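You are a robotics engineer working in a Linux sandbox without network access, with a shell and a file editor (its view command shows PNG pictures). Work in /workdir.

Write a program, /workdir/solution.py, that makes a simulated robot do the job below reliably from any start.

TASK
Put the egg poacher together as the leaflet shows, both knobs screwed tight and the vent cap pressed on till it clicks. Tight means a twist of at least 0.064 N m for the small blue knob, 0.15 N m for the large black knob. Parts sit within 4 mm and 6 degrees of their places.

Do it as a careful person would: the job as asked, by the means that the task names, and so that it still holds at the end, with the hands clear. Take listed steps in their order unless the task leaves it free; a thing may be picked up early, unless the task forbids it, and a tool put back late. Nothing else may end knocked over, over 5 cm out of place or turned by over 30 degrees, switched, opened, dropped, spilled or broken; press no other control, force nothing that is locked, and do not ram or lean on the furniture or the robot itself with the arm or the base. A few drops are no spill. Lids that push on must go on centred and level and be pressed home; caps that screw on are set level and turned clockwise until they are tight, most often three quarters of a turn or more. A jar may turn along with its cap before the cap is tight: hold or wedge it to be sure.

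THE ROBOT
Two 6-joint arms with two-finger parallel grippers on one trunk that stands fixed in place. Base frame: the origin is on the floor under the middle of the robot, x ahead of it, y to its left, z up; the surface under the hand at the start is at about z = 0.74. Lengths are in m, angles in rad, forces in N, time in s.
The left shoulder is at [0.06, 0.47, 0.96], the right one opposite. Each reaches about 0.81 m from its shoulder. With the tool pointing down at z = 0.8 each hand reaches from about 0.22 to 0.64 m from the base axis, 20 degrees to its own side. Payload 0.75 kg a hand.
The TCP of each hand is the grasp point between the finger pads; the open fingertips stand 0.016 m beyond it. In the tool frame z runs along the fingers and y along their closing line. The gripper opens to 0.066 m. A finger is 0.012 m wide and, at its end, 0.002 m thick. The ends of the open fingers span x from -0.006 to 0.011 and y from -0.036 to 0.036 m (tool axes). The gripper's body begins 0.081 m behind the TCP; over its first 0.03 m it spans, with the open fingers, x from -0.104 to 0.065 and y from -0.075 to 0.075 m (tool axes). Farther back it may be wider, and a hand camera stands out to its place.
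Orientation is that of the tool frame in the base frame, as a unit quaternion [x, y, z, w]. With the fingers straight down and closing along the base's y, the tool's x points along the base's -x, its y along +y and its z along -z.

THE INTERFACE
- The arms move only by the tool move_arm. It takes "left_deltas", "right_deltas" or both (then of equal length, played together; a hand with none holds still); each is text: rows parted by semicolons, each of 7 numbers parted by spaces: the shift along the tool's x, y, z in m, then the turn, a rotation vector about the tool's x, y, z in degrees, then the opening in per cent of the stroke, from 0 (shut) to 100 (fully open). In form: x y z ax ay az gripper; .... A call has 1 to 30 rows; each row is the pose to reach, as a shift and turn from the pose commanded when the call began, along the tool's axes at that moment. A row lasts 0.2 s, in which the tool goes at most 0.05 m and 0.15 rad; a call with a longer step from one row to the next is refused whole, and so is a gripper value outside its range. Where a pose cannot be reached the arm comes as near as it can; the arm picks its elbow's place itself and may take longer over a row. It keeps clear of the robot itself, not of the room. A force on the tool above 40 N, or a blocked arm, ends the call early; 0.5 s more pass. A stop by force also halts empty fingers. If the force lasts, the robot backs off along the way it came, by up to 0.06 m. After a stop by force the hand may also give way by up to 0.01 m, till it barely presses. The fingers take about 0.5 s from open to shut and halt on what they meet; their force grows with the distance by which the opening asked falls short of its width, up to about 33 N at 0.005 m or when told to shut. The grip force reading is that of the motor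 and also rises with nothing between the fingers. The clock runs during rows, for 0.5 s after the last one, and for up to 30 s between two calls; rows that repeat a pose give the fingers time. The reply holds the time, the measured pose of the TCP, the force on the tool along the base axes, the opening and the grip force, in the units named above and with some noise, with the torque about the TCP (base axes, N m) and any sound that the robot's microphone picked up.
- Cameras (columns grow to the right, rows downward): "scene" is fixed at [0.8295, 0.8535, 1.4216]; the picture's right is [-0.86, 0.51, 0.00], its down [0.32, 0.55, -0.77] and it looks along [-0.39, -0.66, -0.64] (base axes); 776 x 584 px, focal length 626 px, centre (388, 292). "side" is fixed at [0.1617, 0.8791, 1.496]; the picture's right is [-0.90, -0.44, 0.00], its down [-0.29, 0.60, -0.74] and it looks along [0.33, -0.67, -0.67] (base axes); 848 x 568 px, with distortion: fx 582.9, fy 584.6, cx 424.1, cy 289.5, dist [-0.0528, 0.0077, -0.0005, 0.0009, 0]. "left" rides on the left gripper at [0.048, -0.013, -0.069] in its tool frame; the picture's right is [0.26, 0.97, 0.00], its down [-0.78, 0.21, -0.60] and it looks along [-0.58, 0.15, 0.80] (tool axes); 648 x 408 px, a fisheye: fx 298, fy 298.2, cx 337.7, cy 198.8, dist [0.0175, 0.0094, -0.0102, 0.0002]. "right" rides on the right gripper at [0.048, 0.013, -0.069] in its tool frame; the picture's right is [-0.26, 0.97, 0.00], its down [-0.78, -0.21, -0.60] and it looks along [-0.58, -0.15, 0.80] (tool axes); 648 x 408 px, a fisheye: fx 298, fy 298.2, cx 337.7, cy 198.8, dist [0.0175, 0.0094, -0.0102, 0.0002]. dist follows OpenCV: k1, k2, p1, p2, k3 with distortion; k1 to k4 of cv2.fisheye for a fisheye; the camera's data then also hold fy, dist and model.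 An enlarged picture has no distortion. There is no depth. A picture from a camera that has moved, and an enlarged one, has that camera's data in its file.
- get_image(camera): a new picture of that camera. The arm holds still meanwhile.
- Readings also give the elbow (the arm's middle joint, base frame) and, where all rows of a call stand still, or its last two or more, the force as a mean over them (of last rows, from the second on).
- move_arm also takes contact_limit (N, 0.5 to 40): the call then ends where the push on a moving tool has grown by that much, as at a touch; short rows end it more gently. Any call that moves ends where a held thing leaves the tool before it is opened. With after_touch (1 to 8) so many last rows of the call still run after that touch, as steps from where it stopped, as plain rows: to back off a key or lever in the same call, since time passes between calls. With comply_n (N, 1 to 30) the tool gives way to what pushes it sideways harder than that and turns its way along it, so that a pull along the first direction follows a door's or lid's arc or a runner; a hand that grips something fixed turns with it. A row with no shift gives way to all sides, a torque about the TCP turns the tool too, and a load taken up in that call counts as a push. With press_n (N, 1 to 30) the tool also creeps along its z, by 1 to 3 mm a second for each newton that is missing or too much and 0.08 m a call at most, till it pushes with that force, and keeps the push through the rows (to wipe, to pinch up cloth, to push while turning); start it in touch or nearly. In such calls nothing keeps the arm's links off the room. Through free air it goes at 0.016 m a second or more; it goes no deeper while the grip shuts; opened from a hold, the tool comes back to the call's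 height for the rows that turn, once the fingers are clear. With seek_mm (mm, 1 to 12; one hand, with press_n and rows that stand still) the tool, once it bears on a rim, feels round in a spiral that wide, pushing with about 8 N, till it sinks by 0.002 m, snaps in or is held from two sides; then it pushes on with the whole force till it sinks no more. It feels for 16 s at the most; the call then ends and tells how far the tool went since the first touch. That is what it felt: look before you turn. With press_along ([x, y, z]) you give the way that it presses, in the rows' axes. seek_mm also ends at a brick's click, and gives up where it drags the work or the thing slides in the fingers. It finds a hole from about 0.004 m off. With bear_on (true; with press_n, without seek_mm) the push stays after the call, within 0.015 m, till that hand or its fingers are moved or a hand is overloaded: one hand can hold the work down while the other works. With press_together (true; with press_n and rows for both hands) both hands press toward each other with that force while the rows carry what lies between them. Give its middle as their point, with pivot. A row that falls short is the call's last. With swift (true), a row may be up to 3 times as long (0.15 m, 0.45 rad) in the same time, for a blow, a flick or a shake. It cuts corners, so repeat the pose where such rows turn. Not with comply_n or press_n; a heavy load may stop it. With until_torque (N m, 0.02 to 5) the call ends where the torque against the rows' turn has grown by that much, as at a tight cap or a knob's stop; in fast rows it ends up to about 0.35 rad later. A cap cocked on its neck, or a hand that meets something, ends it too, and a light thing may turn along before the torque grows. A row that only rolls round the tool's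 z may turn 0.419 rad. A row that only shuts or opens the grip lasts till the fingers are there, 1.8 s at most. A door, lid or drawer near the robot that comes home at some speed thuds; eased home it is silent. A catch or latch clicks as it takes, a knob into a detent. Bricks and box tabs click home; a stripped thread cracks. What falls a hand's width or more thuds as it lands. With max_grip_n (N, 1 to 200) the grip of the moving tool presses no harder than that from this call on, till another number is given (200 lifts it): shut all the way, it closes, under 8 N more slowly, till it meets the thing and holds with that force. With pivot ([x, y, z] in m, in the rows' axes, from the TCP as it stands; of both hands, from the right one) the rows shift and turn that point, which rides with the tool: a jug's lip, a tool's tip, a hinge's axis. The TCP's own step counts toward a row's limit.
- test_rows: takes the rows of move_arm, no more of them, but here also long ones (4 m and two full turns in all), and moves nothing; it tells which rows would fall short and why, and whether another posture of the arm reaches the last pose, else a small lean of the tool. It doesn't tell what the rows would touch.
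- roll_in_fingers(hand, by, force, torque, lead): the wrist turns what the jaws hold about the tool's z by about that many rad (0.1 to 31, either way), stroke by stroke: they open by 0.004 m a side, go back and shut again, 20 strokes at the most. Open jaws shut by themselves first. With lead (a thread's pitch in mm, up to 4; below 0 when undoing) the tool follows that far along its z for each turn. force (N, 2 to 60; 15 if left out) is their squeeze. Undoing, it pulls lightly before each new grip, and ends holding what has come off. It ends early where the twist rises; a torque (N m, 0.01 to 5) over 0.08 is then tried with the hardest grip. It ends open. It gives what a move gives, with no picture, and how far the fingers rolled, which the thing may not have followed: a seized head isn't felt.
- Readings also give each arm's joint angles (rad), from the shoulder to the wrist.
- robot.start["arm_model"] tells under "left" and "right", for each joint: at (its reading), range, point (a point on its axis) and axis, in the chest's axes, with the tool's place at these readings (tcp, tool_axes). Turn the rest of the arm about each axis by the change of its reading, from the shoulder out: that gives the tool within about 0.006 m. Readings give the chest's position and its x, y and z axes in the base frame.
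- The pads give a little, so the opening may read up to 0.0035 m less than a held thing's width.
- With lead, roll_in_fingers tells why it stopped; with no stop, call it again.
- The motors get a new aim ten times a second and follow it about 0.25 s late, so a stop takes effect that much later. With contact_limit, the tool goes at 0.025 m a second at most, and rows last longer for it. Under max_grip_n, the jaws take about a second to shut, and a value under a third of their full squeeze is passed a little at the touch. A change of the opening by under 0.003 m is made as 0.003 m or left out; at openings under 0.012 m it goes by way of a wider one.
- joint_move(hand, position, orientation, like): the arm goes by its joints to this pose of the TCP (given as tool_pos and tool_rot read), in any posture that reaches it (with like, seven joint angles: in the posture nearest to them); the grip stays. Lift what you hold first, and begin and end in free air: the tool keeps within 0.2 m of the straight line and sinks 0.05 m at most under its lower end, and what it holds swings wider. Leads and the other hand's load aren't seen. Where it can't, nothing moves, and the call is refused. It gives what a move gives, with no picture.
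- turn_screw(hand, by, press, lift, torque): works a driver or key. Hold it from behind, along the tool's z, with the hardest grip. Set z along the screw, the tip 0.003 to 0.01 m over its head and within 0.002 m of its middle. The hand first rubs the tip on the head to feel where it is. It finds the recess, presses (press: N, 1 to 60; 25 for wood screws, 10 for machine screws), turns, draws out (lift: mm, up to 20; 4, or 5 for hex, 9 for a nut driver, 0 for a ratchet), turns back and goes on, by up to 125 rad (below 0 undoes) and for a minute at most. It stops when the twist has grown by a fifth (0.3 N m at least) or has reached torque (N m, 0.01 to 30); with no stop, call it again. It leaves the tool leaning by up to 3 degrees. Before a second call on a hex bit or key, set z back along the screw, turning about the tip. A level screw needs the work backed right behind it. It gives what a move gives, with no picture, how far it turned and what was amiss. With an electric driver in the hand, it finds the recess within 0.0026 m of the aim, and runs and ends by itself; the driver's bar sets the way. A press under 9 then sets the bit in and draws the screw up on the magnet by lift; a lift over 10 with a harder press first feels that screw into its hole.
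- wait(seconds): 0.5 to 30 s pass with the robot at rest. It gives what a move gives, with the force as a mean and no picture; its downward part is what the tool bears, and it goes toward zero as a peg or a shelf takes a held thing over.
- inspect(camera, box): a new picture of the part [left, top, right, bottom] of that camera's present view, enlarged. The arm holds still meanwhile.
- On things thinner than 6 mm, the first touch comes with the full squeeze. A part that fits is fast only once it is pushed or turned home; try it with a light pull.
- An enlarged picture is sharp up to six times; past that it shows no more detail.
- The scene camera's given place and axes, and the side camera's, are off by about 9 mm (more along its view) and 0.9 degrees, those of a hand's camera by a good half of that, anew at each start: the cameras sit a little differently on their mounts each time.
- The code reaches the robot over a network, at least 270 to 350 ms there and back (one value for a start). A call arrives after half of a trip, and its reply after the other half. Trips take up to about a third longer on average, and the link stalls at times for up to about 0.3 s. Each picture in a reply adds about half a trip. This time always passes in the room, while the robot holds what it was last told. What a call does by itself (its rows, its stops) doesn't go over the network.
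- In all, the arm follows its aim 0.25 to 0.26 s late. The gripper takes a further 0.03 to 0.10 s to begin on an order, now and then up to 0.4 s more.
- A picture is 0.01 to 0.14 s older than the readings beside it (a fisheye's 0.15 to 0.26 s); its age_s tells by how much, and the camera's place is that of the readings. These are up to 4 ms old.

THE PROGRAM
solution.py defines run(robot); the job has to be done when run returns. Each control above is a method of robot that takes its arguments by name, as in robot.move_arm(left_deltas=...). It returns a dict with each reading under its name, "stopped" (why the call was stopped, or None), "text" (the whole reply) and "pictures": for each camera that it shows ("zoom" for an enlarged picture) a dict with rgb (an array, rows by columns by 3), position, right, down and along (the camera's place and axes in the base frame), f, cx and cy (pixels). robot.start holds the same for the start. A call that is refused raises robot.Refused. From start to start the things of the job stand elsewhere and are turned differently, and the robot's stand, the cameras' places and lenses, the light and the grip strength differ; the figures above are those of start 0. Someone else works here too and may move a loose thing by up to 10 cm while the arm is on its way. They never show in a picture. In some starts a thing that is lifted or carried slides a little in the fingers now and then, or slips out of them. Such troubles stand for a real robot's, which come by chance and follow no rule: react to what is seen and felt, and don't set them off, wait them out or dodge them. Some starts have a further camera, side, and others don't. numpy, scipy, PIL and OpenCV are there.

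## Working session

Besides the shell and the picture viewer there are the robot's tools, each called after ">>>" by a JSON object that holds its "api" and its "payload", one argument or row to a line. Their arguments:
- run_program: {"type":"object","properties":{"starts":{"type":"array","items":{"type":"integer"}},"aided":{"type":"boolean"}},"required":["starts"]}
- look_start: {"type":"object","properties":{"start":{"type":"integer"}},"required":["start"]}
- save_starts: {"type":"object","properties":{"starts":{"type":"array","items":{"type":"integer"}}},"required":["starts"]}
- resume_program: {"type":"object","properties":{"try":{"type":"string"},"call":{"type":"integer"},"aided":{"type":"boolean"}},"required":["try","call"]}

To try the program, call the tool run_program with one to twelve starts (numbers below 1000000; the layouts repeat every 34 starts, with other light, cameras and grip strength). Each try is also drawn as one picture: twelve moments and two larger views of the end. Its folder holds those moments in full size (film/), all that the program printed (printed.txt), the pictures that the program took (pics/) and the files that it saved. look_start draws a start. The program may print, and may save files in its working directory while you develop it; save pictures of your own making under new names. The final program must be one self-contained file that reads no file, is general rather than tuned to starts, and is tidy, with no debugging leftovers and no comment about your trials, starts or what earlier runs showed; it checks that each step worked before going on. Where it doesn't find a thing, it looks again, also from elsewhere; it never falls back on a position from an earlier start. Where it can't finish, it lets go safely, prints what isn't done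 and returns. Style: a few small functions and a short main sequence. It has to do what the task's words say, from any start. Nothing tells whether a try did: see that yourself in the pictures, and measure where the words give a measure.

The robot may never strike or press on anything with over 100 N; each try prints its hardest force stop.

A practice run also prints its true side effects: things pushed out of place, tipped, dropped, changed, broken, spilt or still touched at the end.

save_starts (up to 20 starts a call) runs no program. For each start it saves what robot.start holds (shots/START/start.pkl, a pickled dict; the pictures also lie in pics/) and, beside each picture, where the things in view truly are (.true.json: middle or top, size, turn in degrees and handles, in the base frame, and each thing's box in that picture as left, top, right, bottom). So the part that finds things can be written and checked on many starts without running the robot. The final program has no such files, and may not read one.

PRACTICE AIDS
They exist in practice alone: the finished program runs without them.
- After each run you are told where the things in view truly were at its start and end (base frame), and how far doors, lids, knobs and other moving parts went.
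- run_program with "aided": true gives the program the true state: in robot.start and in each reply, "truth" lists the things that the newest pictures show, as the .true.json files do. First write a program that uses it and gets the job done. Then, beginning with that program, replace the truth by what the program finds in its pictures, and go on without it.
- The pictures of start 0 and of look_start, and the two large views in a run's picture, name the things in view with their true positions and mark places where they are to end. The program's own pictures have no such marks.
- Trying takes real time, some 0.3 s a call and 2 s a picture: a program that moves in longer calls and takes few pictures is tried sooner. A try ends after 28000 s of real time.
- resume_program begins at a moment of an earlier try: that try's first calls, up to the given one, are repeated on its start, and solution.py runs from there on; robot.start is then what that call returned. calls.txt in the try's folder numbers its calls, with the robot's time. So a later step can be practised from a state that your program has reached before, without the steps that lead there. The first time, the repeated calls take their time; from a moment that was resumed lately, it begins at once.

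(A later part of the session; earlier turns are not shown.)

```bash
cd /workdir; wc src/*.py; cat src/a_head.py; cat src/c_arm.py
```

```text
  153   705  4830 src/a_head.py
  374  2731 19629 src/b_vision.py
  335  2057 17190 src/c_arm.py
  365  2161 16240 src/d_bench.py
  281  1880 13359 src/e_handling.py
  440  2247 17429 src/f_task.py
   18    62   605 src/g_run.py
 1966 11843 89282 total
"""Assemble the egg poacher as its leaflet shows.

The pan is drawn to where both hands can work upright. Every part is found and
steered by the hand cameras, which calibrate the arms on the large round parts.
Lengths are in m, except in the part tables, which are in mm.
"""
from dataclasses import dataclass

import cv2
import numpy as np
from scipy.ndimage import gaussian_filter1d, maximum_filter1d
from scipy.spatial import ConvexHull
from scipy.spatial.transform import Rotation

MM, DEG = 0.001, np.pi / 180
TABLE = 0.74
AREA = np.array([[0.17, -0.85], [0.83, 0.85]])
UP = np.array([0.0, 0.0, 1.0])
DOWN = np.diag([-1.0, 1.0, -1.0])
STROKE = 0.066

# Contrasts across an outline: weights of the steps in red, green and blue, and of the step's size.
METAL, RIM, BOSS, PALE = (1.6, 0, -1, 0), (1.6, 0, -1.6, 0), (3, -6, 3, 0.4), (0.1, 0.3, 0.7, 0)
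DARK, BLACK = (-0.33, -0.33, -0.33, 0), (0.6, -0.3, -1.2, 0)
YELLOW, RED, BLUE = (0.6, 0.2, -0.8, 0), (0.9, -0.5, -0.4, 0), (-1.3, 0, 1.3, 0)


@dataclass(frozen=True, eq=False)
class Part:
    """A round part: rings of (radius, height), a colour contrast that marks it, and details.

    Holes and discs are (x, y, radius, low, high, colour); lobes make an outline rough.
    """
    name: str
    rings: tuple
    colour: tuple
    height: float
    count: int = 1
    holes: tuple = ()
    discs: tuple = ()
    period: float = 0
    rough: float = 0

    @property
    def radius(self):
        return max(r for r, _ in self.rings) * MM

    @property
    def waist(self):
        return np.mean([z for r, z in self.rings if r * MM == self.radius]) * MM

    def lowest(self, tilt):
        """The height of its lowest point over its origin when it is tilted by this angle."""
        return min(z * np.cos(tilt) - r * np.sin(tilt) for r, z in ((0, 0), *self.rings)) * MM


CUP_HOLES = tuple((56 * np.cos(a), 56 * np.sin(a), 32, 0, 2.5, METAL) for a in np.arange(45, 360, 90) * DEG)
LID_BOSSES = ((0, 0, 7, 54, 54, BOSS), (56, 0, 10, 48.5, 48.5, BOSS))
PAN = Part("pan", ((104, 62),), RIM, 62, period=360 * DEG)
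CARRIER = Part("carrier", ((98, 1), (98, 2.5)), METAL, 22.5, holes=CUP_HOLES, period=90 * DEG)
LID = Part("lid", ((104, 10.5),), RIM, 62, discs=LID_BOSSES, period=360 * DEG)
CUP = Part("cup", ((17, 0), (25, 8), (35, 26), (35, 29)), YELLOW, 49, count=4,
           holes=((0, 0, 28.4, 29, 29, PALE),), period=360 * DEG)
COLLAR = Part("collar", ((25, 0), (25, 7.3), (24.3, 8)), BLACK, 8)
BLUE_KNOB = Part("blue knob", ((8.5, 0), (11.6, 7), (11.6, 18.7), (9.8, 21)), BLUE, 21, rough=0.7)
BLACK_KNOB = Part("black knob", ((11, 0), (17.1, 14), (17.1, 26.5), (14.9, 29)), BLACK, 29, rough=0.8)
CAP = Part("vent cap", ((9, 0), (9, 15), (6.8, 16.8)), RED, 17)
VENT = Part("vent", ((10, 42.5), (10, 48.5)), BOSS, 56.5, discs=((0, 0, 10, 48.5, 48.5, BOSS),), rough=0.7)
LARGE = (PAN, CARRIER, LID)
SMALL = (CUP, COLLAR, BLUE_KNOB, BLACK_KNOB, CAP)
TIPPY = (BLUE_KNOB, BLACK_KNOB, CAP)


class Failure(Exception):
    """A step that could not be done."""


# ---------------------------------------------------------------- geometry

def rot(vector):
    return cv2.Rodrigues(np.asarray(vector, float))[0]


def rotvec(matrix):
    return Rotation.from_matrix(matrix).as_rotvec()


def frame(position, axes=np.eye(3)):
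    pose = np.eye(4)
    pose[:3, :3], pose[:3, 3] = axes, position
    return pose


def upright(xy, z, yaw=0.0):
    return frame([xy[0], xy[1], z], rot(yaw * UP))


def tilted(yaw, tilt):
    return rot(yaw * UP) @ rot([0, tilt, 0])


def resting(part, xy, yaw, tilt, level=TABLE):
    """The pose of a part that rests at a level with its waist over `xy` and its axis tilted toward `yaw`."""
    return frame(np.r_[xy, level - part.lowest(tilt)] - heading(yaw) * np.sin(tilt) * part.waist, tilted(yaw, tilt))


def lifted(pose, height):
    return frame(pose[:3, 3] + height * UP, pose[:3, :3])


def backed(pose, distance):
    return pose @ frame(-distance * UP)


def inverse(pose):
    return frame(-pose[:3, :3].T @ pose[:3, 3], pose[:3, :3].T)


def apply(pose, points):
    return points @ pose[:3, :3].T + pose[:3, 3]


def nudged(pose, twist):
    return frame(pose[:3, 3] + twist[:3], rot(twist[3:]) @ pose[:3, :3])


def twist_between(pose, goal):
    return np.r_[goal[:3, 3] - pose[:3, 3], rotvec(goal[:3, :3] @ pose[:3, :3].T)]


def shift_matrix(lever):
    """Maps a twist to the same motion about a point that lies `lever` away."""
    matrix = np.eye(6)
    matrix[:3, 3:] = np.cross(lever, np.eye(3))
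    return matrix


def heading(angle):
    return np.stack([np.cos(angle), np.sin(angle), 0 * angle], -1)


def bearing(vector):
    return np.arctan2(vector[1], vector[0])


def wrap(angle, period=2 * np.pi):
    return (angle + period / 2) % period - period / 2


def norm(vector):
    return np.linalg.norm(vector, axis=-1)


# ---------------------------------------------------------------- arms

JOINTS = [0, 1, 3, 4, 5, 6]
ROLL = 2.85
STIFFNESS = np.array([250, 250, 250, 100, 145, 25])
HOLD = np.array([0, -15, -4, 0, 0, 0]) * 1e-3  # the command's lead over the joints at the start and after a stop
ERROR_SIZE = np.array([15, 25, 35, 50, 50, 40, 0.7, 0.3, 0.5, 6, 6, 6, 2, 2, 3]) * 1e-3


class Arm:
    """One arm with its hand camera.

    `error` holds what the readings don't tell: six joint offsets, the camera's
    offset on its mount and a shift of the base. Poses are true poses throughout.
    """

    def __init__(self, robot, name):
        self.robot, self.name, start = robot, name, robot.start
        model, picture = start["arm_model"][name], start["pictures"][name]
        self.zero, self.limits = np.array(model["at"])[JOINTS], np.array(model["range"])[JOINTS]
        self.pivots = np.array(model["point"])[JOINTS] + start["chest position"]
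        self.axes = np.array(model["axis"])[JOINTS]
        self.axes /= norm(self.axes)[:, None]
        self.shoulder = self.pivots[1]
        self.rest = frame(np.add(model["tcp"], start["chest position"]), rot(rotvec(np.transpose(model["tool_axes"]))))
        self.stated_mount = self.mount = inverse(self.rest) @ camera_pose(picture)
        self.q, self.command, self.sag = self.zero.copy(), self.zero + HOLD, np.zeros(6)
        self.reading, self.asked, self.heard = start, STROKE, ""
        self.load, self.held = None, np.eye(4)
        self.clockwise = np.eye(6)[5] * np.sign(self.axes[5] @ self.rest[:3, 2])
        self.white = table_colour(picture["rgb"])
        self.error, self.sightings, self.landmarks, self.mount_match = np.zeros(15), [], {}, 0
        at_tool = np.c_[self.chain(self.q)[1][:3], np.zeros((3, 9))] / (6 * MM)
        self.prior = np.diag(ERROR_SIZE ** -2.0) + at_tool.T @ at_tool
        self.error_spread = np.linalg.inv(self.prior)
        self.calibrate_mount(picture)

    def read(self, key):
        return np.array(self.reading[f"{self.name}_{key}"])

    # -- kinematics

    def chain(self, q):
        """The tool pose and its Jacobian at these joint angles."""
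        motion, axes, pivots = np.eye(4), [], []
        for axis, pivot, angle in zip(self.axes, self.pivots, q - self.zero):
            axes.append(motion[:3, :3] @ axis)
            pivots.append(apply(motion, pivot))
            turn = rot(axis * angle)
            motion = motion @ frame(pivot - turn @ pivot, turn)
        pose = motion @ self.rest
        return pose, np.hstack([np.cross(axes, pose[:3, 3] - pivots), axes]).T

    def true_chain(self, q):
        pose, jacobian = self.chain(q + self.error[:6])
        pose[:3, 3] += self.error[12:]
        return pose, jacobian

    @property
    def tool(self):
        return self.true_chain(self.q)[0]

    def reach(self, q):
        return norm(self.chain(q)[0][:2, 3] - self.shoulder[:2])

    def play(self, q):
        """How far each joint's command can go to and fro before friction lets the joint follow."""
        return np.array([4, 82 * self.reach(q), 16, 5, 8, 8]) * 1e-3

    def holding(self, q):
        """The command that bears the arm's weight at these joint angles, in the middle of the play."""
        return q + np.array([0, -40 * self.reach(q), -8, 0, 0, 0]) * 1e-3 + self.sag

    def solve(self, goal, q=None, spare=0.2):
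        """Joint angles for a tool pose, or None where it is out of reach with so much bend to spare."""
        if norm(backed(goal, 0.2)[:3, 3] - self.shoulder) > 0.62:
            return None
        if q is None:
            swing = -bearing(goal[:3, 3] - self.shoulder)
            q = np.array([swing, 0.7, 1.3, 0, 1.1, wrap(swing + bearing(-goal[:3, 0]))])
        for _ in range(20):
            pose, jacobian = self.true_chain(q)
            miss = twist_between(pose, goal)
            if abs(miss).max() < 1e-5:
                q = np.r_[q[:5], np.clip(wrap(q[5]), -3, 3)]
                inside = (q > self.limits[:, 0] + 0.03) & (q < self.limits[:, 1] - 0.03)
                return q if inside.all() and q[2] > 0.1 + spare and q[4] > 0.05 + spare / 2 else None
            step = np.linalg.solve(jacobian.T @ jacobian + 1e-7 * np.eye(6), jacobian.T @ miss)
            q = q + step * min(1, 0.4 / abs(step).max())
        return None

    def solve_all(self, goals):
        """Joint angles for all these poses, or None unless there is room for corrections at each."""
        joints = []
        for goal in goals:
            joints.append(self.solve(goal))
            if joints[-1] is None or abs(joints[-1][5]) > ROLL:
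                return None
        return np.array(joints)

    def must_solve(self, goal, q=None):
        q = self.solve(goal, q, spare=0)
        if q is None:
            raise Failure(f"a pose is out of the {self.name} arm's reach")
        return q

    def leaning(self, point, yaw, lean):
        """The tool pose at a point: camera looking toward `yaw`, fingers leaning away from the shoulder."""
        across = np.cross(heading(bearing(point - self.shoulder)), UP)
        return frame(point, rot(across * lean) @ rot(yaw * UP) @ DOWN)

    def reaching(self, point, yaw):
        """The most upright reachable pose at a point."""
        for lean in np.arange(0, 55, 3) * DEG:
            pose = self.leaning(point, yaw, lean)
            if self.solve(pose) is not None:
                return pose
        raise Failure(f"a place is out of the {self.name} arm's reach")

    # -- motion

    def send(self, commands, opening=None, **options):
        """Play joint commands as rows and take in the reply."""
        self.asked = self.asked if opening is None else opening
        origin = inverse(self.chain(self.command)[0])
        poses = [origin @ self.chain(command)[0] for command in commands]
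        rows = [np.r_[pose[:3, 3], rotvec(pose[:3, :3]) / DEG, 100 * self.asked / STROKE] for pose in poses]
        steps = np.array([twist_between(a, b) for a, b in zip([np.eye(4)] + poses, poses)])
        if norm(steps[:, :3]).max() > 0.048 or norm(steps[:, 3:]).max() > 0.145:
            options["swift"] = True
        options[f"{self.name}_deltas"] = ";".join(" ".join(f"{value:.5f}" for value in row) for row in rows)
        try:
            reply = self.robot.move_arm(**options)
        except self.robot.Refused as refusal:
            raise Failure(f"a move was refused ({refusal})") from refusal
        self.command = commands[-1].copy()
        self.take_in(reply)

    def take_in(self, reply):
        self.reading, self.heard = reply, self.heard + reply.get("heard", "")
        q = self.read("joint angles")[JOINTS]
        pose, jacobian = self.chain(q)
        gain = np.linalg.solve(jacobian[:3] @ jacobian[:3].T + 0.03 * np.eye(3), jacobian[:3]).T
        self.q = q + gain @ (self.read("tool_pos") - pose[:3, 3])
        if reply["stopped"] or "out of reach" in reply["text"]:
            self.command = self.q + HOLD

    def follow(self, path, opening=None, learn=0.03):
        """Run a joint path, leading each joint by its play; correct the sag by up to `learn` from the result."""
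        for first in range(0, len(path), 30):
            rows = path[first:first + 30]
            half, before, commands = self.play(rows[-1]) / 2, self.q, []
            lead = np.clip(self.command - self.holding(self.q), -half, half)
            for previous, q in zip([self.q] + rows, rows):
                lead = np.where(abs(q - previous) > 3e-4, np.sign(q - previous) * half, lead)
                commands.append(self.holding(q) + lead)
            self.send(commands, opening)
            if self.reading["stopped"]:
                raise Failure(f"the {self.name} arm was stopped: {self.reading['stopped']}")
            lag = self.command - self.holding(self.q)
            sliding = (abs(self.q - before) > 2e-3) & (abs(lead) >= half)
            self.sag = self.sag + np.clip(lag - np.where(sliding, lead, np.clip(lag, -half, half)), -learn, learn)

    def move(self, *goals, opening=None, speed=1.0):
        """Go through these tool poses in straight lines, more gently with a load."""
        shift, turn = np.multiply((0.032, 0.09) if self.load else (0.045, 0.25), speed)
        path = [self.q]
        for goal in goals:
            start, end = path[-1], self.must_solve(goal)
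            origin, jacobian = self.true_chain(start)
            swing = max(abs(end - start).max(), norm(jacobian[3:] @ (end - start)))
            size = max(norm(goal[:3, 3] - origin[:3, 3]) / shift, swing / turn)
            for t in np.linspace(0, 1, int(size + 2.5) + 1)[1:]:
                share = t * t * (2.5 - 1.5 * t) if size > 2 else t * (2 - t)
                q = start + share * (end - start)
                on_line = frame(origin[:3, 3] + share * (goal[:3, 3] - origin[:3, 3]), self.true_chain(q)[0][:3, :3])
                exact = self.solve(on_line, q)
                path.append(q if exact is None else exact)
        self.follow(path[1:], opening)

    def raised(self, pose, height):
        """The pose lifted to this height, and drawn in toward the shoulder if need be."""
        pose = lifted(pose, max(0, height - pose[2, 3]))
        inward = -heading(bearing(pose[:3, 3] - self.shoulder))
        for distance in np.cumsum(np.arange(30)) * MM:
            drawn = frame(pose[:3, 3] + distance * inward, pose[:3, :3])
            if self.solve(drawn) is not None:
                return drawn
        return pose

    def travel(self, goal, height=TABLE + 0.17, opening=None):
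        """Go to a pose by way of a safe height."""
        far = norm(goal[:2, 3] - self.tool[:2, 3]) > 0.01
        ends = [self.raised(pose, height) for pose in (self.tool, goal) if far and pose[2, 3] < height - 0.01]
        self.move(*ends, goal, opening=opening)

    def trim(self, goal, learn=0.005):
        """A short, exact move that leaves elbow and forearm still where they are nearly right."""
        q = self.solve(goal, self.q, spare=0)
        q = self.q.copy() if q is None else q
        still = [j for j in (2, 3) if abs(q[j] - self.q[j]) < 0.016]
        q[still] = self.q[still]
        pose, jacobian = self.true_chain(q)
        slope, miss = jacobian[np.ix_([0, 1, 2, 5], [0, 1, 4, 5])], twist_between(pose, goal)[[0, 1, 2, 5]]
        q[[0, 1, 4, 5]] += np.linalg.solve(slope.T @ slope + 5e-4 * np.eye(4), slope.T @ miss)
        self.follow([self.q + share * (q - self.q) for share in (0.6, 0.9, 1, 1)], learn=learn)

    def settle(self, goal, tolerance=MM):
        """Trim until the tool is there. If it doesn't get there, what holds it back is not taken for sag."""
        sag = self.sag
        for _ in range(4):
            miss = twist_between(self.tool, goal)
            if norm(miss[:3] * [1, 1, 0.5]) < tolerance and norm(miss[3:]) < 1.5 * DEG:
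                return
            (self.trim if norm(miss[:3]) < 0.04 and norm(miss[3:]) < 8 * DEG else self.move)(goal)
        self.sag = (sag + self.sag) / 2

    def grip(self, opening):
        self.send([self.command], opening)
        return float(self.read("opening"))

    def glide(self, change, rows, **options):
        """Change the joint command evenly; True if it ran without a stop."""
        self.send([self.command + change * share for share in np.linspace(0, 1, rows + 1)[1:]], **options)
        return not self.reading["stopped"]

    def roll(self, angle, **options):
        """Turn the hand clockwise by this angle, or as far as it goes; True if it ran without a stop."""
        now = self.q @ self.clockwise
        return self.glide(self.clockwise * (np.clip(now + angle, -ROLL, ROLL) - now), 30, **options)

    def bear(self, newtons):
        """Make the soft arm press straight down with about this force; with none, its joints rest where they are."""
        push = self.true_chain(self.q)[1][2] * -newtons / STIFFNESS
        push[1] += np.sign(push[1]) * self.play(self.q)[1] / 2
        self.glide(self.holding(self.q) + push - self.command, 2 + int(newtons / 5))

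    def stir(self, middle, width):
        """Feel round this shift in widening loops, by waist and wrist alone; they go both ways, so that nothing rolls along."""
        angles = np.interp(range(30), (1, 7, 21, 28), (0, 5.3, -6, 0))
        spiral = heading(angles)[:, :2] * np.r_[0, np.linspace(0.4, 1, 27), 0.3, 0][:, None] * width
        changes = np.zeros((30, 6))
        changes[:, [0, 4]] = np.linalg.solve(self.true_chain(self.q)[1][:2, [0, 4]], (middle + spiral).T).T
        self.send(self.command + changes + np.sign(np.diff(changes, axis=0, prepend=0)) * self.play(self.q) / 2)

    # -- camera and calibration

    def camera(self, q):
        """The true camera pose and its Jacobian with respect to `error`."""
        tool, jacobian = self.true_chain(q)
        pose = tool @ nudged(np.eye(4), self.error[6:12]) @ self.mount
        at_tool = np.hstack([jacobian, np.kron(np.eye(2), tool[:3, :3]), np.eye(6, 3)])
        return pose, shift_matrix(pose[:3, 3] - tool[:3, 3]) @ at_tool

    def drift(self, picture):
        """How far the tool had gone on from its last reading when a picture was taken."""
        return twist_between(self.chain(self.q)[0], camera_pose(picture) @ inverse(self.stated_mount))

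    def look(self):
        """A view from the hand camera, taken again if the arm was still coming to rest."""
        for _ in range(3):
            picture = self.robot.get_image(camera=self.name)["pictures"][self.name]
            if norm(self.drift(picture) * np.repeat([1, 0.25], 3)) < 3.2 * MM:
                break
            self.take_in(self.robot.wait(seconds=0.5))
        if self.mount_match < 0.7 and not self.load:
            self.calibrate_mount(picture)
        return self.view_of(picture)

    def view_of(self, picture):
        self.q = self.q + np.linalg.solve(self.chain(self.q)[1], self.drift(picture))
        view = View(picture, self.white)
        view.q, view.opening = self.q, float(self.read("opening"))
        self.place_view(view)
        for side in (-1, 1):
            corners = [finger_corners(view.opening, side, length) for length in (*np.arange(0, 0.09, 0.01), 0.11)]
            view.hide(apply(self.tool, np.vstack(corners)), 3)
        return view

    def place_view(self, view):
        view.camera, jacobian = self.camera(view.q)
        view.spread = jacobian @ self.error_spread @ jacobian.T + np.diag([MM] * 3 + [0.004] * 3) ** 2

    def calibrate_mount(self, picture):
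        """Find the camera's true place on the hand from the fingers' silhouette."""
        guess = inverse(self.stated_mount)
        shift = shift_matrix(guess[:3, 3])
        spread = shift @ np.diag([3.5 * MM, 3.5 * MM, 7 * MM, 0.008, 0.008, 0.008]) ** 2 @ shift.T
        edges = finger_edges(float(self.read("opening")))
        fit = fit_edges(View(picture, self.white), lambda _: edges, guess, spread, 45)
        if fit.match > self.mount_match:
            self.mount, self.mount_match = inverse(fit.pose), fit.match

    def note(self, view, fit, landmark, height):
        """Keep the sighting of a level part at a known height."""
        spread = fit.spread[:5, :5] * 4 + np.diag([1.2 * MM, 1.2 * MM, 0.8 * MM, 0.004, 0.004]) ** 2
        self.sightings.append((view.q, inverse(view.camera) @ fit.pose, np.linalg.inv(spread), landmark, height))

    def calibrate(self):
        """Estimate `error` anew from all the sightings."""
        places = {}
        for _ in range(6):
            terms = []
            for q, seen, weight, mark, z in self.sightings:
                camera, jacobian = self.camera(q)
                pose = camera @ seen
                miss = np.r_[pose[:3, 3] - [*places.setdefault(mark, pose[:2, 3]), z], np.cross(UP, pose[:3, 2])[:2]]
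                terms.append((mark, miss, (shift_matrix(pose[:3, 3] - camera[:3, 3]) @ jacobian)[:5], weight))
            marks = list(places)
            normal = np.eye(15 + 2 * len(marks))
            normal[:15, :15] = self.prior
            pull = np.r_[-self.prior @ self.error, np.zeros(2 * len(marks))]
            for mark, miss, jacobian, weight in terms:
                full = np.c_[jacobian, -np.kron([other == mark for other in marks], np.eye(5, 2))]
                weight = weight / (1 + miss @ weight @ miss / 15)
                normal += full.T @ weight @ full
                pull -= full.T @ weight @ miss
            step = np.linalg.solve(normal, pull)
            self.error = self.error + step[:15]
            places = {mark: places[mark] + shift for mark, shift in zip(marks, step[15:].reshape(-1, 2))}
        self.error_spread, self.landmarks = np.linalg.inv(normal)[:15, :15], places


def camera_pose(picture):
    return frame(picture["position"], rot(rotvec(np.transpose([picture[key] for key in ("right", "down", "along")]))))


def table_colour(rgb):
    colours = cv2.blur(rgb, (5, 5))[::4, ::4].reshape(-1, 3).astype(np.float32) + 1
    warmth = np.log(colours[:, 0] / colours[:, 2])
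    bluish = (warmth < np.percentile(warmth, 25)) & (colours[:, 1] > 60)
    near = abs(warmth - np.median(warmth[bluish]) - 0.02) < 0.07
    return np.median(colours[near & (colours[:, 1] > 60)], 0)
```

```bash
cd /workdir; cat src/d_bench.py
```

```text
# ---------------------------------------------------------------- the things on the table

SURVEY = ((0.33, 0.36, 0), (0.28, 0.10, 0), (0.44, 0.15, -20), (0.50, 0.30, -70),
          (0.54, 0.30, 20), (0.45, 0.35, 90), (0.52, 0.50, 20))
PARKING = (0.33, 0.45, 0)
ON_RIM = (  # how a large part may lie on the pan: its distance from the axis, its height (mm) and its tilt outward (degrees)
    (0, 52, 0), (-12, 59, 10), (-40, 55, 18), (50, 62, 0), (110, 45, 30), (145, 37, 24), (185, 32, 19))
RELIEF = {  # x, y, radius, top (mm)
    PAN: [(102 * np.cos(yaw), 102 * np.sin(yaw), 4, 62) for yaw in YAWS], CARRIER: [(0, 0, 8, 22.5)],
    CUP: [(0, 0, 35, 29), (31.5, 0, 9, 49)], LID: [(0, 0, 60, 34), (0, 0, 7, 62), (56, 0, 10, 56.5)]}


@dataclass(eq=False)
class Thing:
    """A part as last seen. `moves` counts its moves, for it is a landmark only while it stays put."""
    part: Part
    pose: np.ndarray
    level: float = TABLE
    votes: np.ndarray = 0.0
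    moves: int = 0
    fitted: bool = False

    @property
    def xy(self):
        return self.pose[:2, 3]

    @property
    def yaw(self):
        return bearing(self.pose[:, 0])

    @property
    def place(self):
        return self.xy, self.level, self.yaw

    @property
    def top(self):
        return self.level + self.part.height * MM

    @property
    def aloft(self):
        return self.level > TABLE + 0.01

    @property
    def askew(self):
        return self.pose[2, 2] < 0.999

    @property
    def tumbled(self):
        return self.part in TIPPY and self.pose[2, 2] < 0.7

    @property
    def landmark(self):
        return self.part.name, self.moves

    @property
    def footprint(self):
        """Upright cylinders (x, y, radius, top) that enclose it."""
        handle = [[*apply(self.pose, np.array([r * MM, 0, 0]))[:2], 0.016, self.top] for r in range(115, 240, 15)]
        return np.array([[*self.xy, self.part.radius, self.top]] + handle * (self.part is PAN))

    @property
    def relief(self):
        """Cylinders for only what stands out of it, between which the fingers may reach."""
        tops = [[*apply(self.pose, np.array([x, y, 0]) * MM)[:2], r * MM, self.level + z * MM] for x, y, r, z in RELIEF.get(self.part, ())]
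        return np.vstack([*tops, self.footprint[bool(tops):]])

    def moved_to(self, xy, level, yaw):
        """Expect it at a new place, and turned about like this."""
        self.pose, self.level, self.moves = upright(xy, level, yaw), level, self.moves + 1
        firmness = 5 if self.fitted or self.part is PAN else 0.25
        self.votes = 0.02 * np.cos(YAWS - yaw) ** 15 - firmness * (abs(wrap(YAWS - yaw)) > 30 * DEG)

    def vote(self, view):
        """Let a view have its say on which way the thing is turned."""
        if self.part.period:
            nearness = min(1, 0.25 / norm(self.pose[:3, 3] - view.camera[:3, 3]))
            self.votes = self.votes + yaw_votes(view, self.part, self.pose[:3, 3]) * nearness ** 2
            if self.votes.max() > 0.06:
                self.pose = upright(self.xy, self.pose[2, 3], elected(self.votes))

    def update(self, view, fit):
        if self.askew:
            self.pose = fit.pose
            return
        self.pose = upright(fit.xy, fit.pose[2, 3], self.yaw)
        self.vote(view)
        if self.part is CARRIER and abs(wrap(fit.yaw - self.yaw, CARRIER.period)) < 3 * DEG:
            self.pose = upright(fit.xy, fit.pose[2, 3], fit.yaw)


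def gap(cylinders, others):
    """The least free distance between two sets of footprints."""
    return (norm(cylinders[:, None, :2] - others[:, :2]) - cylinders[:, 2:3] - others[:, 2]).min()


def swept(cylinders, shift):
    """The footprints that these pass through on a straight shift."""
    return np.vstack([cylinders + np.r_[share * shift, 0, 0] for share in np.linspace(0, 1, 21)])


class Bench:
    """Both arms and all the parts. `busy` is the arm over the table, `witness` the one that last saw the pan."""

    def __init__(self, robot):
        self.left, self.right = self.arms = Arm(robot, "left"), Arm(robot, "right")
        self.things, self.busy, self.witness = [], None, None
        self.places, self.room, self.reserved = np.zeros((0, 2)), np.zeros(0), np.zeros((0, 4))

    def __getitem__(self, part):
        return next(thing for thing in self.things if thing.part is part)

    @property
    def stack(self):
        return [thing for thing in self.things if thing.fitted]

    def footprints(self, spared, fine=False):
        return np.vstack([thing.relief if fine else thing.footprint for thing in self.things if thing is not spared])

    def use(self, arm):
        """Park the other arm, so that this one has the table to itself."""
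        if self.busy not in (None, arm):
            self.busy.travel(overlook(self.busy, *PARKING), opening=STROKE)
        self.busy = arm
        return arm


def overlook(arm, x, y, yaw):
    side = np.sign(arm.shoulder[1])
    return frame([x, side * y, TABLE + 0.26], rot(side * yaw * DEG * UP) @ rot([0, 10 * DEG, 0]) @ DOWN)


def sweep(bench, arm, turn):
    """Pictures of this arm's half of the table."""
    views = []
    for x, y, yaw in SURVEY:
        bench.use(arm).travel(overlook(arm, x, y, yaw + turn), opening=STROKE)
        views.append(arm.look())
    return views


def calibrate_on(arm, views):
    for _ in range(2):
        arm.sightings = []
        for view in views:
            for part, fit in find_large(view).items():
                arm.note(view, fit, (part.name, 0), TABLE)
        arm.calibrate()
        for view in views:
            arm.place_view(view)


def identify(views, parts, known=()):
    """Things for these parts, at the places that most views agree on and that nothing else claims."""
    claims, things = [], []
    for part in set(parts):
        seen = [(view, fit) for view in views for fit in find(view, part)]
        for _, first in seen:
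            near = [(view, fit) for view, fit in seen if norm(fit.xy - first.xy) < 0.025]
            claims.append((sum(credit(view, part, fit) for view, fit in near), part, near))
    for _, part, near in sorted(claims, key=lambda claim: -claim[0]):
        thing = Thing(part, np.eye(4))
        for view, fit in sorted(near, key=lambda pair: pair[1].quality):
            thing.update(view, fit)
        wanted = sum(other.part is part for other in things) < parts.count(part)
        if wanted and all(gap(thing.footprint[:1], other.footprint) > -0.02 for other in (*known, *things)):
            things.append(thing)
    return things


def map_table(views, things):
    """Places on the table and how far each lies from its edge or from anything unknown."""
    grid = np.stack(np.broadcast_arrays(*np.ix_(*(np.arange(*span, 0.01) for span in AREA.T)), TABLE), -1)
    table = sum(bare_table(view, grid) for view in views) > 0
    for x, y, radius, _ in np.vstack([thing.footprint for thing in things]):
        table |= norm(grid[..., :2] - [x, y]) < radius + 0.02
    table = cv2.morphologyEx(np.pad(table.astype(np.uint8), 3), cv2.MORPH_CLOSE, np.ones((3, 3)))
    room = cv2.distanceTransform(table, cv2.DIST_L2, 5)[3:-3, 3:-3] * 0.01
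    return grid[..., :2].reshape(-1, 2), room.ravel()


def survey(bench):
    """Calibrate both arms and find every part, looking from new stations until none is missing."""
    parts = [part for part in LARGE + SMALL for _ in range(part.count)]
    views = {arm: [] for arm in bench.arms}
    for turn in (0, 30, -30):
        for arm in bench.arms:
            views[arm] += sweep(bench, arm, turn)
            calibrate_on(arm, views[arm])
        bench.things = identify(sum(views.values(), []), parts)
        if len(bench.things) == len(parts):
            bench.places, bench.room = map_table(sum(views.values(), []), bench.things)
            return
    raise Failure("not all the parts are in sight")


def vicinity(thing, slack):
    return thing.xy + np.array([[-slack], [slack]])


def unclaimed(bench, thing, xy, within=0.025):
    """Whether no other thing that looks like this one is known to stand here."""
    part = thing.part
    return all(norm(xy - other.xy) > within for other in bench.things if norm(other.xy - thing.xy) > 0.02
               and (other.part.colour is part.colour or {part, other.part} <= set(LARGE)))


def sight(bench, arm, thing, view, slack, least=0.15):
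    """Update a thing from a view in which it stands within `slack` of where it was; False if too little shows."""
    part, far = thing.part, slack > 0.01
    guess = thing.pose if thing.askew else upright(thing.xy, thing.level, thing.yaw)
    fit = fit_part(view, part, guess, min(slack, 6 * MM), not thing.askew)
    fits = [fit] if fit.match > (0.45 if far or fit.shown < 0.15 else 0.2) and fit.shown > (0.45 if far else least) else []
    if far:
        found = find(view, part, vicinity(thing, slack), thing.level, bare=not (thing.fitted or thing.aloft))
        fits += [fit for fit in found if unclaimed(bench, thing, fit.xy, max(part.radius, 0.025))]
    if not fits:
        return False
    fit = max(fits, key=lambda fit: fit.match - norm(fit.xy - thing.xy))
    if norm(fit.xy - thing.xy) > 0.02:
        thing.moved_to(fit.xy, thing.level, thing.yaw)
    if part in LARGE and fit.match > 0.4 and not (thing.askew or (part is LID and thing.aloft)):
        seen = inverse(view.camera) @ fit.pose
        arm.note(view, fit, thing.landmark, thing.level)
        arm.calibrate()
        arm.place_view(view)
        fit.pose = view.camera @ seen
    thing.update(view, fit)
    return True


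def must_see(bench, arm, thing, view, slack):
    yaw = thing.yaw
    seen = sight(bench, arm, thing, view, slack)
    thing.fitted &= seen
    if not seen or (thing.part in (PAN, CUP) and abs(wrap(thing.yaw - yaw)) > 25 * DEG):
        raise Failure(f"the {thing.part.name} is not as it was")


def shift_stack(bench, shift, spared=None):
    for thing in bench.stack:
        if thing is not spared:
            thing.pose = frame(thing.pose[:3, 3] + np.r_[shift, 0], thing.pose[:3, :3])


def sight_stack(bench, arm, view, slack):
    """Update all that is fitted from the rim of the pan or the lid, then from the collar; False if neither shows."""
    rim, collar = bench[LID if bench[LID].fitted else PAN], bench[COLLAR]
    for thing in bench.stack:
        if thing.part in SMALL and thing.top > rim.top:
            view.hide_part(thing.part, thing.pose)
    seen = False
    for mark, within, least in [(rim, slack, 0.05)] + [(collar, 2 * MM, 0.35)] * collar.fitted:
        before = mark.xy
        if sight(bench, arm, mark, view, within, least):
            shift_stack(bench, mark.xy - before, spared=mark)
            bench.witness, seen = arm, True
    return seen


def inspect_stack(bench, arm, turn=0):
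    """Find the pan anew from above, looking along its handle or swung round by `turn` degrees."""
    pan = bench[PAN]
    yaw = pan.yaw + turn * DEG
    point = np.r_[pan.xy, TABLE + 0.23] - 0.05 * heading(yaw)
    bench.use(arm).travel(arm.raised(arm.reaching(point, yaw), 0), TABLE + 0.21, STROKE)
    view = arm.look()
    if not (sight_stack(bench, arm, view, 6 * MM) or sight_stack(bench, arm, view, 0.13)):
        raise Failure("the pan is not where it was")
    if bench[LID].fitted:
        pan.pose = upright(bench[LID].xy, bench[LID].pose[2, 3] - bench[LID].level + TABLE, pan.yaw)
        pan.vote(view)
    return view


def look_at(bench, arm, thing, turn):
    """A view of a thing from above, with the camera swung round it by `turn` degrees."""
    yaw, others = bearing(thing.pose[:3, 3] - arm.shoulder) + turn * DEG, bench.footprints(thing)
    highest = others[norm(others[:, :2] - thing.xy) < others[:, 2] + 0.08, 3].max(initial=TABLE)
    height, aside = (TABLE + 0.25 - thing.level, 0.05) if thing.part in LARGE else (0.13, 0.02)
    height = max(height, highest + 0.08 - thing.level)
    for lean in np.array([0, 10, 20, 30]) * DEG:
        pose = backed(arm.leaning(np.r_[thing.xy, thing.level] - aside * heading(yaw), yaw, lean), height / np.cos(lean))
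        if arm.solve(pose) is not None:
            break
    bench.use(arm).travel(arm.raised(pose, 0), max(pose[2, 3], TABLE + 0.17), STROKE)
    return arm.look()


def postures(bench, thing, views):
    """Poses in which a small thing might rest, on the table or on others, where two views agree on something like it."""
    part = thing.part
    tilts, around = ([90], YAWS[::5]) if part in TIPPY else ([20, 40] if part is CUP else [15], YAWS[::15])
    attitudes = [(0, 0)] + [(0, np.pi)] * (part in TIPPY) + [(yaw, tilt * DEG) for tilt in tilts for yaw in around]
    for level in TABLE + np.array([0, 15, 40, 65, 90, 115]) * MM:
        doubt = np.diag([0, 0, 0.01, 0.15, 0.15, 0]) ** 2 * (level > TABLE)
        found = np.vstack([candidates(view, part, vicinity(thing, 0.13), level) for view in views])
        for index, xy in enumerate(found):
            near = norm(found - xy) < 0.012
            if near.sum() > 1 and near.argmax() == index and unclaimed(bench, thing, xy):
                for attitude in attitudes[:None if part in TIPPY or level > TABLE else 1]:
                    yield resting(part, found[near].mean(0), *attitude, level), doubt


def leanings(bench, thing):
    """Poses near where it was in which a large thing might lie on the pan's rim."""
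    for distance, height, tilt in ON_RIM:
        for yaw in np.linspace(0, 2 * np.pi, int(abs(distance) / 7 + tilt / 2 + 1), endpoint=False):
            pose = frame(np.r_[bench[PAN].xy, TABLE + height * MM] + distance * MM * heading(yaw), tilted(yaw, tilt * DEG))
            if norm(pose[:2, 3] - thing.xy) < 0.15:
                yield pose, np.diag([0.01, 0.01, 0.005, 0.06, 0.06, 0]) ** 2


def locate(bench, thing, views, least):
    """Find how a thing rests near where it was; False if nothing there matches it by the least merit."""
    part, best, found = thing.part, least, None
    for guess, doubt in leanings(bench, thing) if part in LARGE else postures(bench, thing, views):
        pose, merit = fit_views(views, part, guess, doubt)
        merit *= 0.85 if doubt.any() else 1
        if merit > best and (part in LARGE or unclaimed(bench, thing, pose[:2, 3])):
            best, found = merit, pose
    if found is None:
        return False
    tilt = np.arccos(np.clip(found[2, 2], -1, 1))
    level = found[2, 3] + part.lowest(tilt)
    thing.moved_to(found[:2, 3], level if level > TABLE + 0.01 else TABLE, thing.yaw)
    thing.votes = 0.0
    if tilt > max(3 * MM / part.radius, 3 * DEG):
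        thing.pose = frame(found[:3, 3], tilted(bearing(found[:, 2]), tilt))
    return True


def lies_flat(bench, thing):
    """Whether a thing can only stand on the table, as the pan does and any large part that is clear of it."""
    return thing.part is PAN or (thing.part in LARGE and norm(thing.xy - bench[PAN].xy) > 0.2)


def examine(bench, thing, place, least):
    """Look for a loose thing from three sides near a place; False if it isn't there."""
    thing.moved_to(*place)
    arm = min(bench.arms, key=lambda arm: norm(thing.xy - arm.shoulder[:2]))
    views, seen = [], False
    for turn in (0, 70, -70):
        views.append(look_at(bench, arm, thing, turn))
        if thing.part in SMALL or lies_flat(bench, thing):
            seen |= sight(bench, arm, thing, views[-1], 0.13)
    if lies_flat(bench, thing):
        return seen
    return locate(bench, thing, views, least) and sum(sight(bench, arm, thing, view, 3 * MM) for view in views) > 0


def search(bench, thing):
    """Find a loose thing anew: near where it was, else all over the table, else on the pan."""
    last = thing.place
    if examine(bench, thing, last, 0.48):
        return
    views = [view for arm in bench.arms for view in sweep(bench, arm, 15)]
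    found = identify(views, [thing.part] * 2, [other for other in bench.things if other is not thing])
    trials = [(guess.place, 0.42) for guess in found] + [(last, 0.36)]
    if thing.part is not PAN:
        trials.append(((bench[PAN].xy, TABLE, 0), 0.36))
    if not any(examine(bench, thing, *trial) for trial in trials):
        thing.moved_to(*last)
        raise Failure(f"the {thing.part.name} is nowhere in sight")
```

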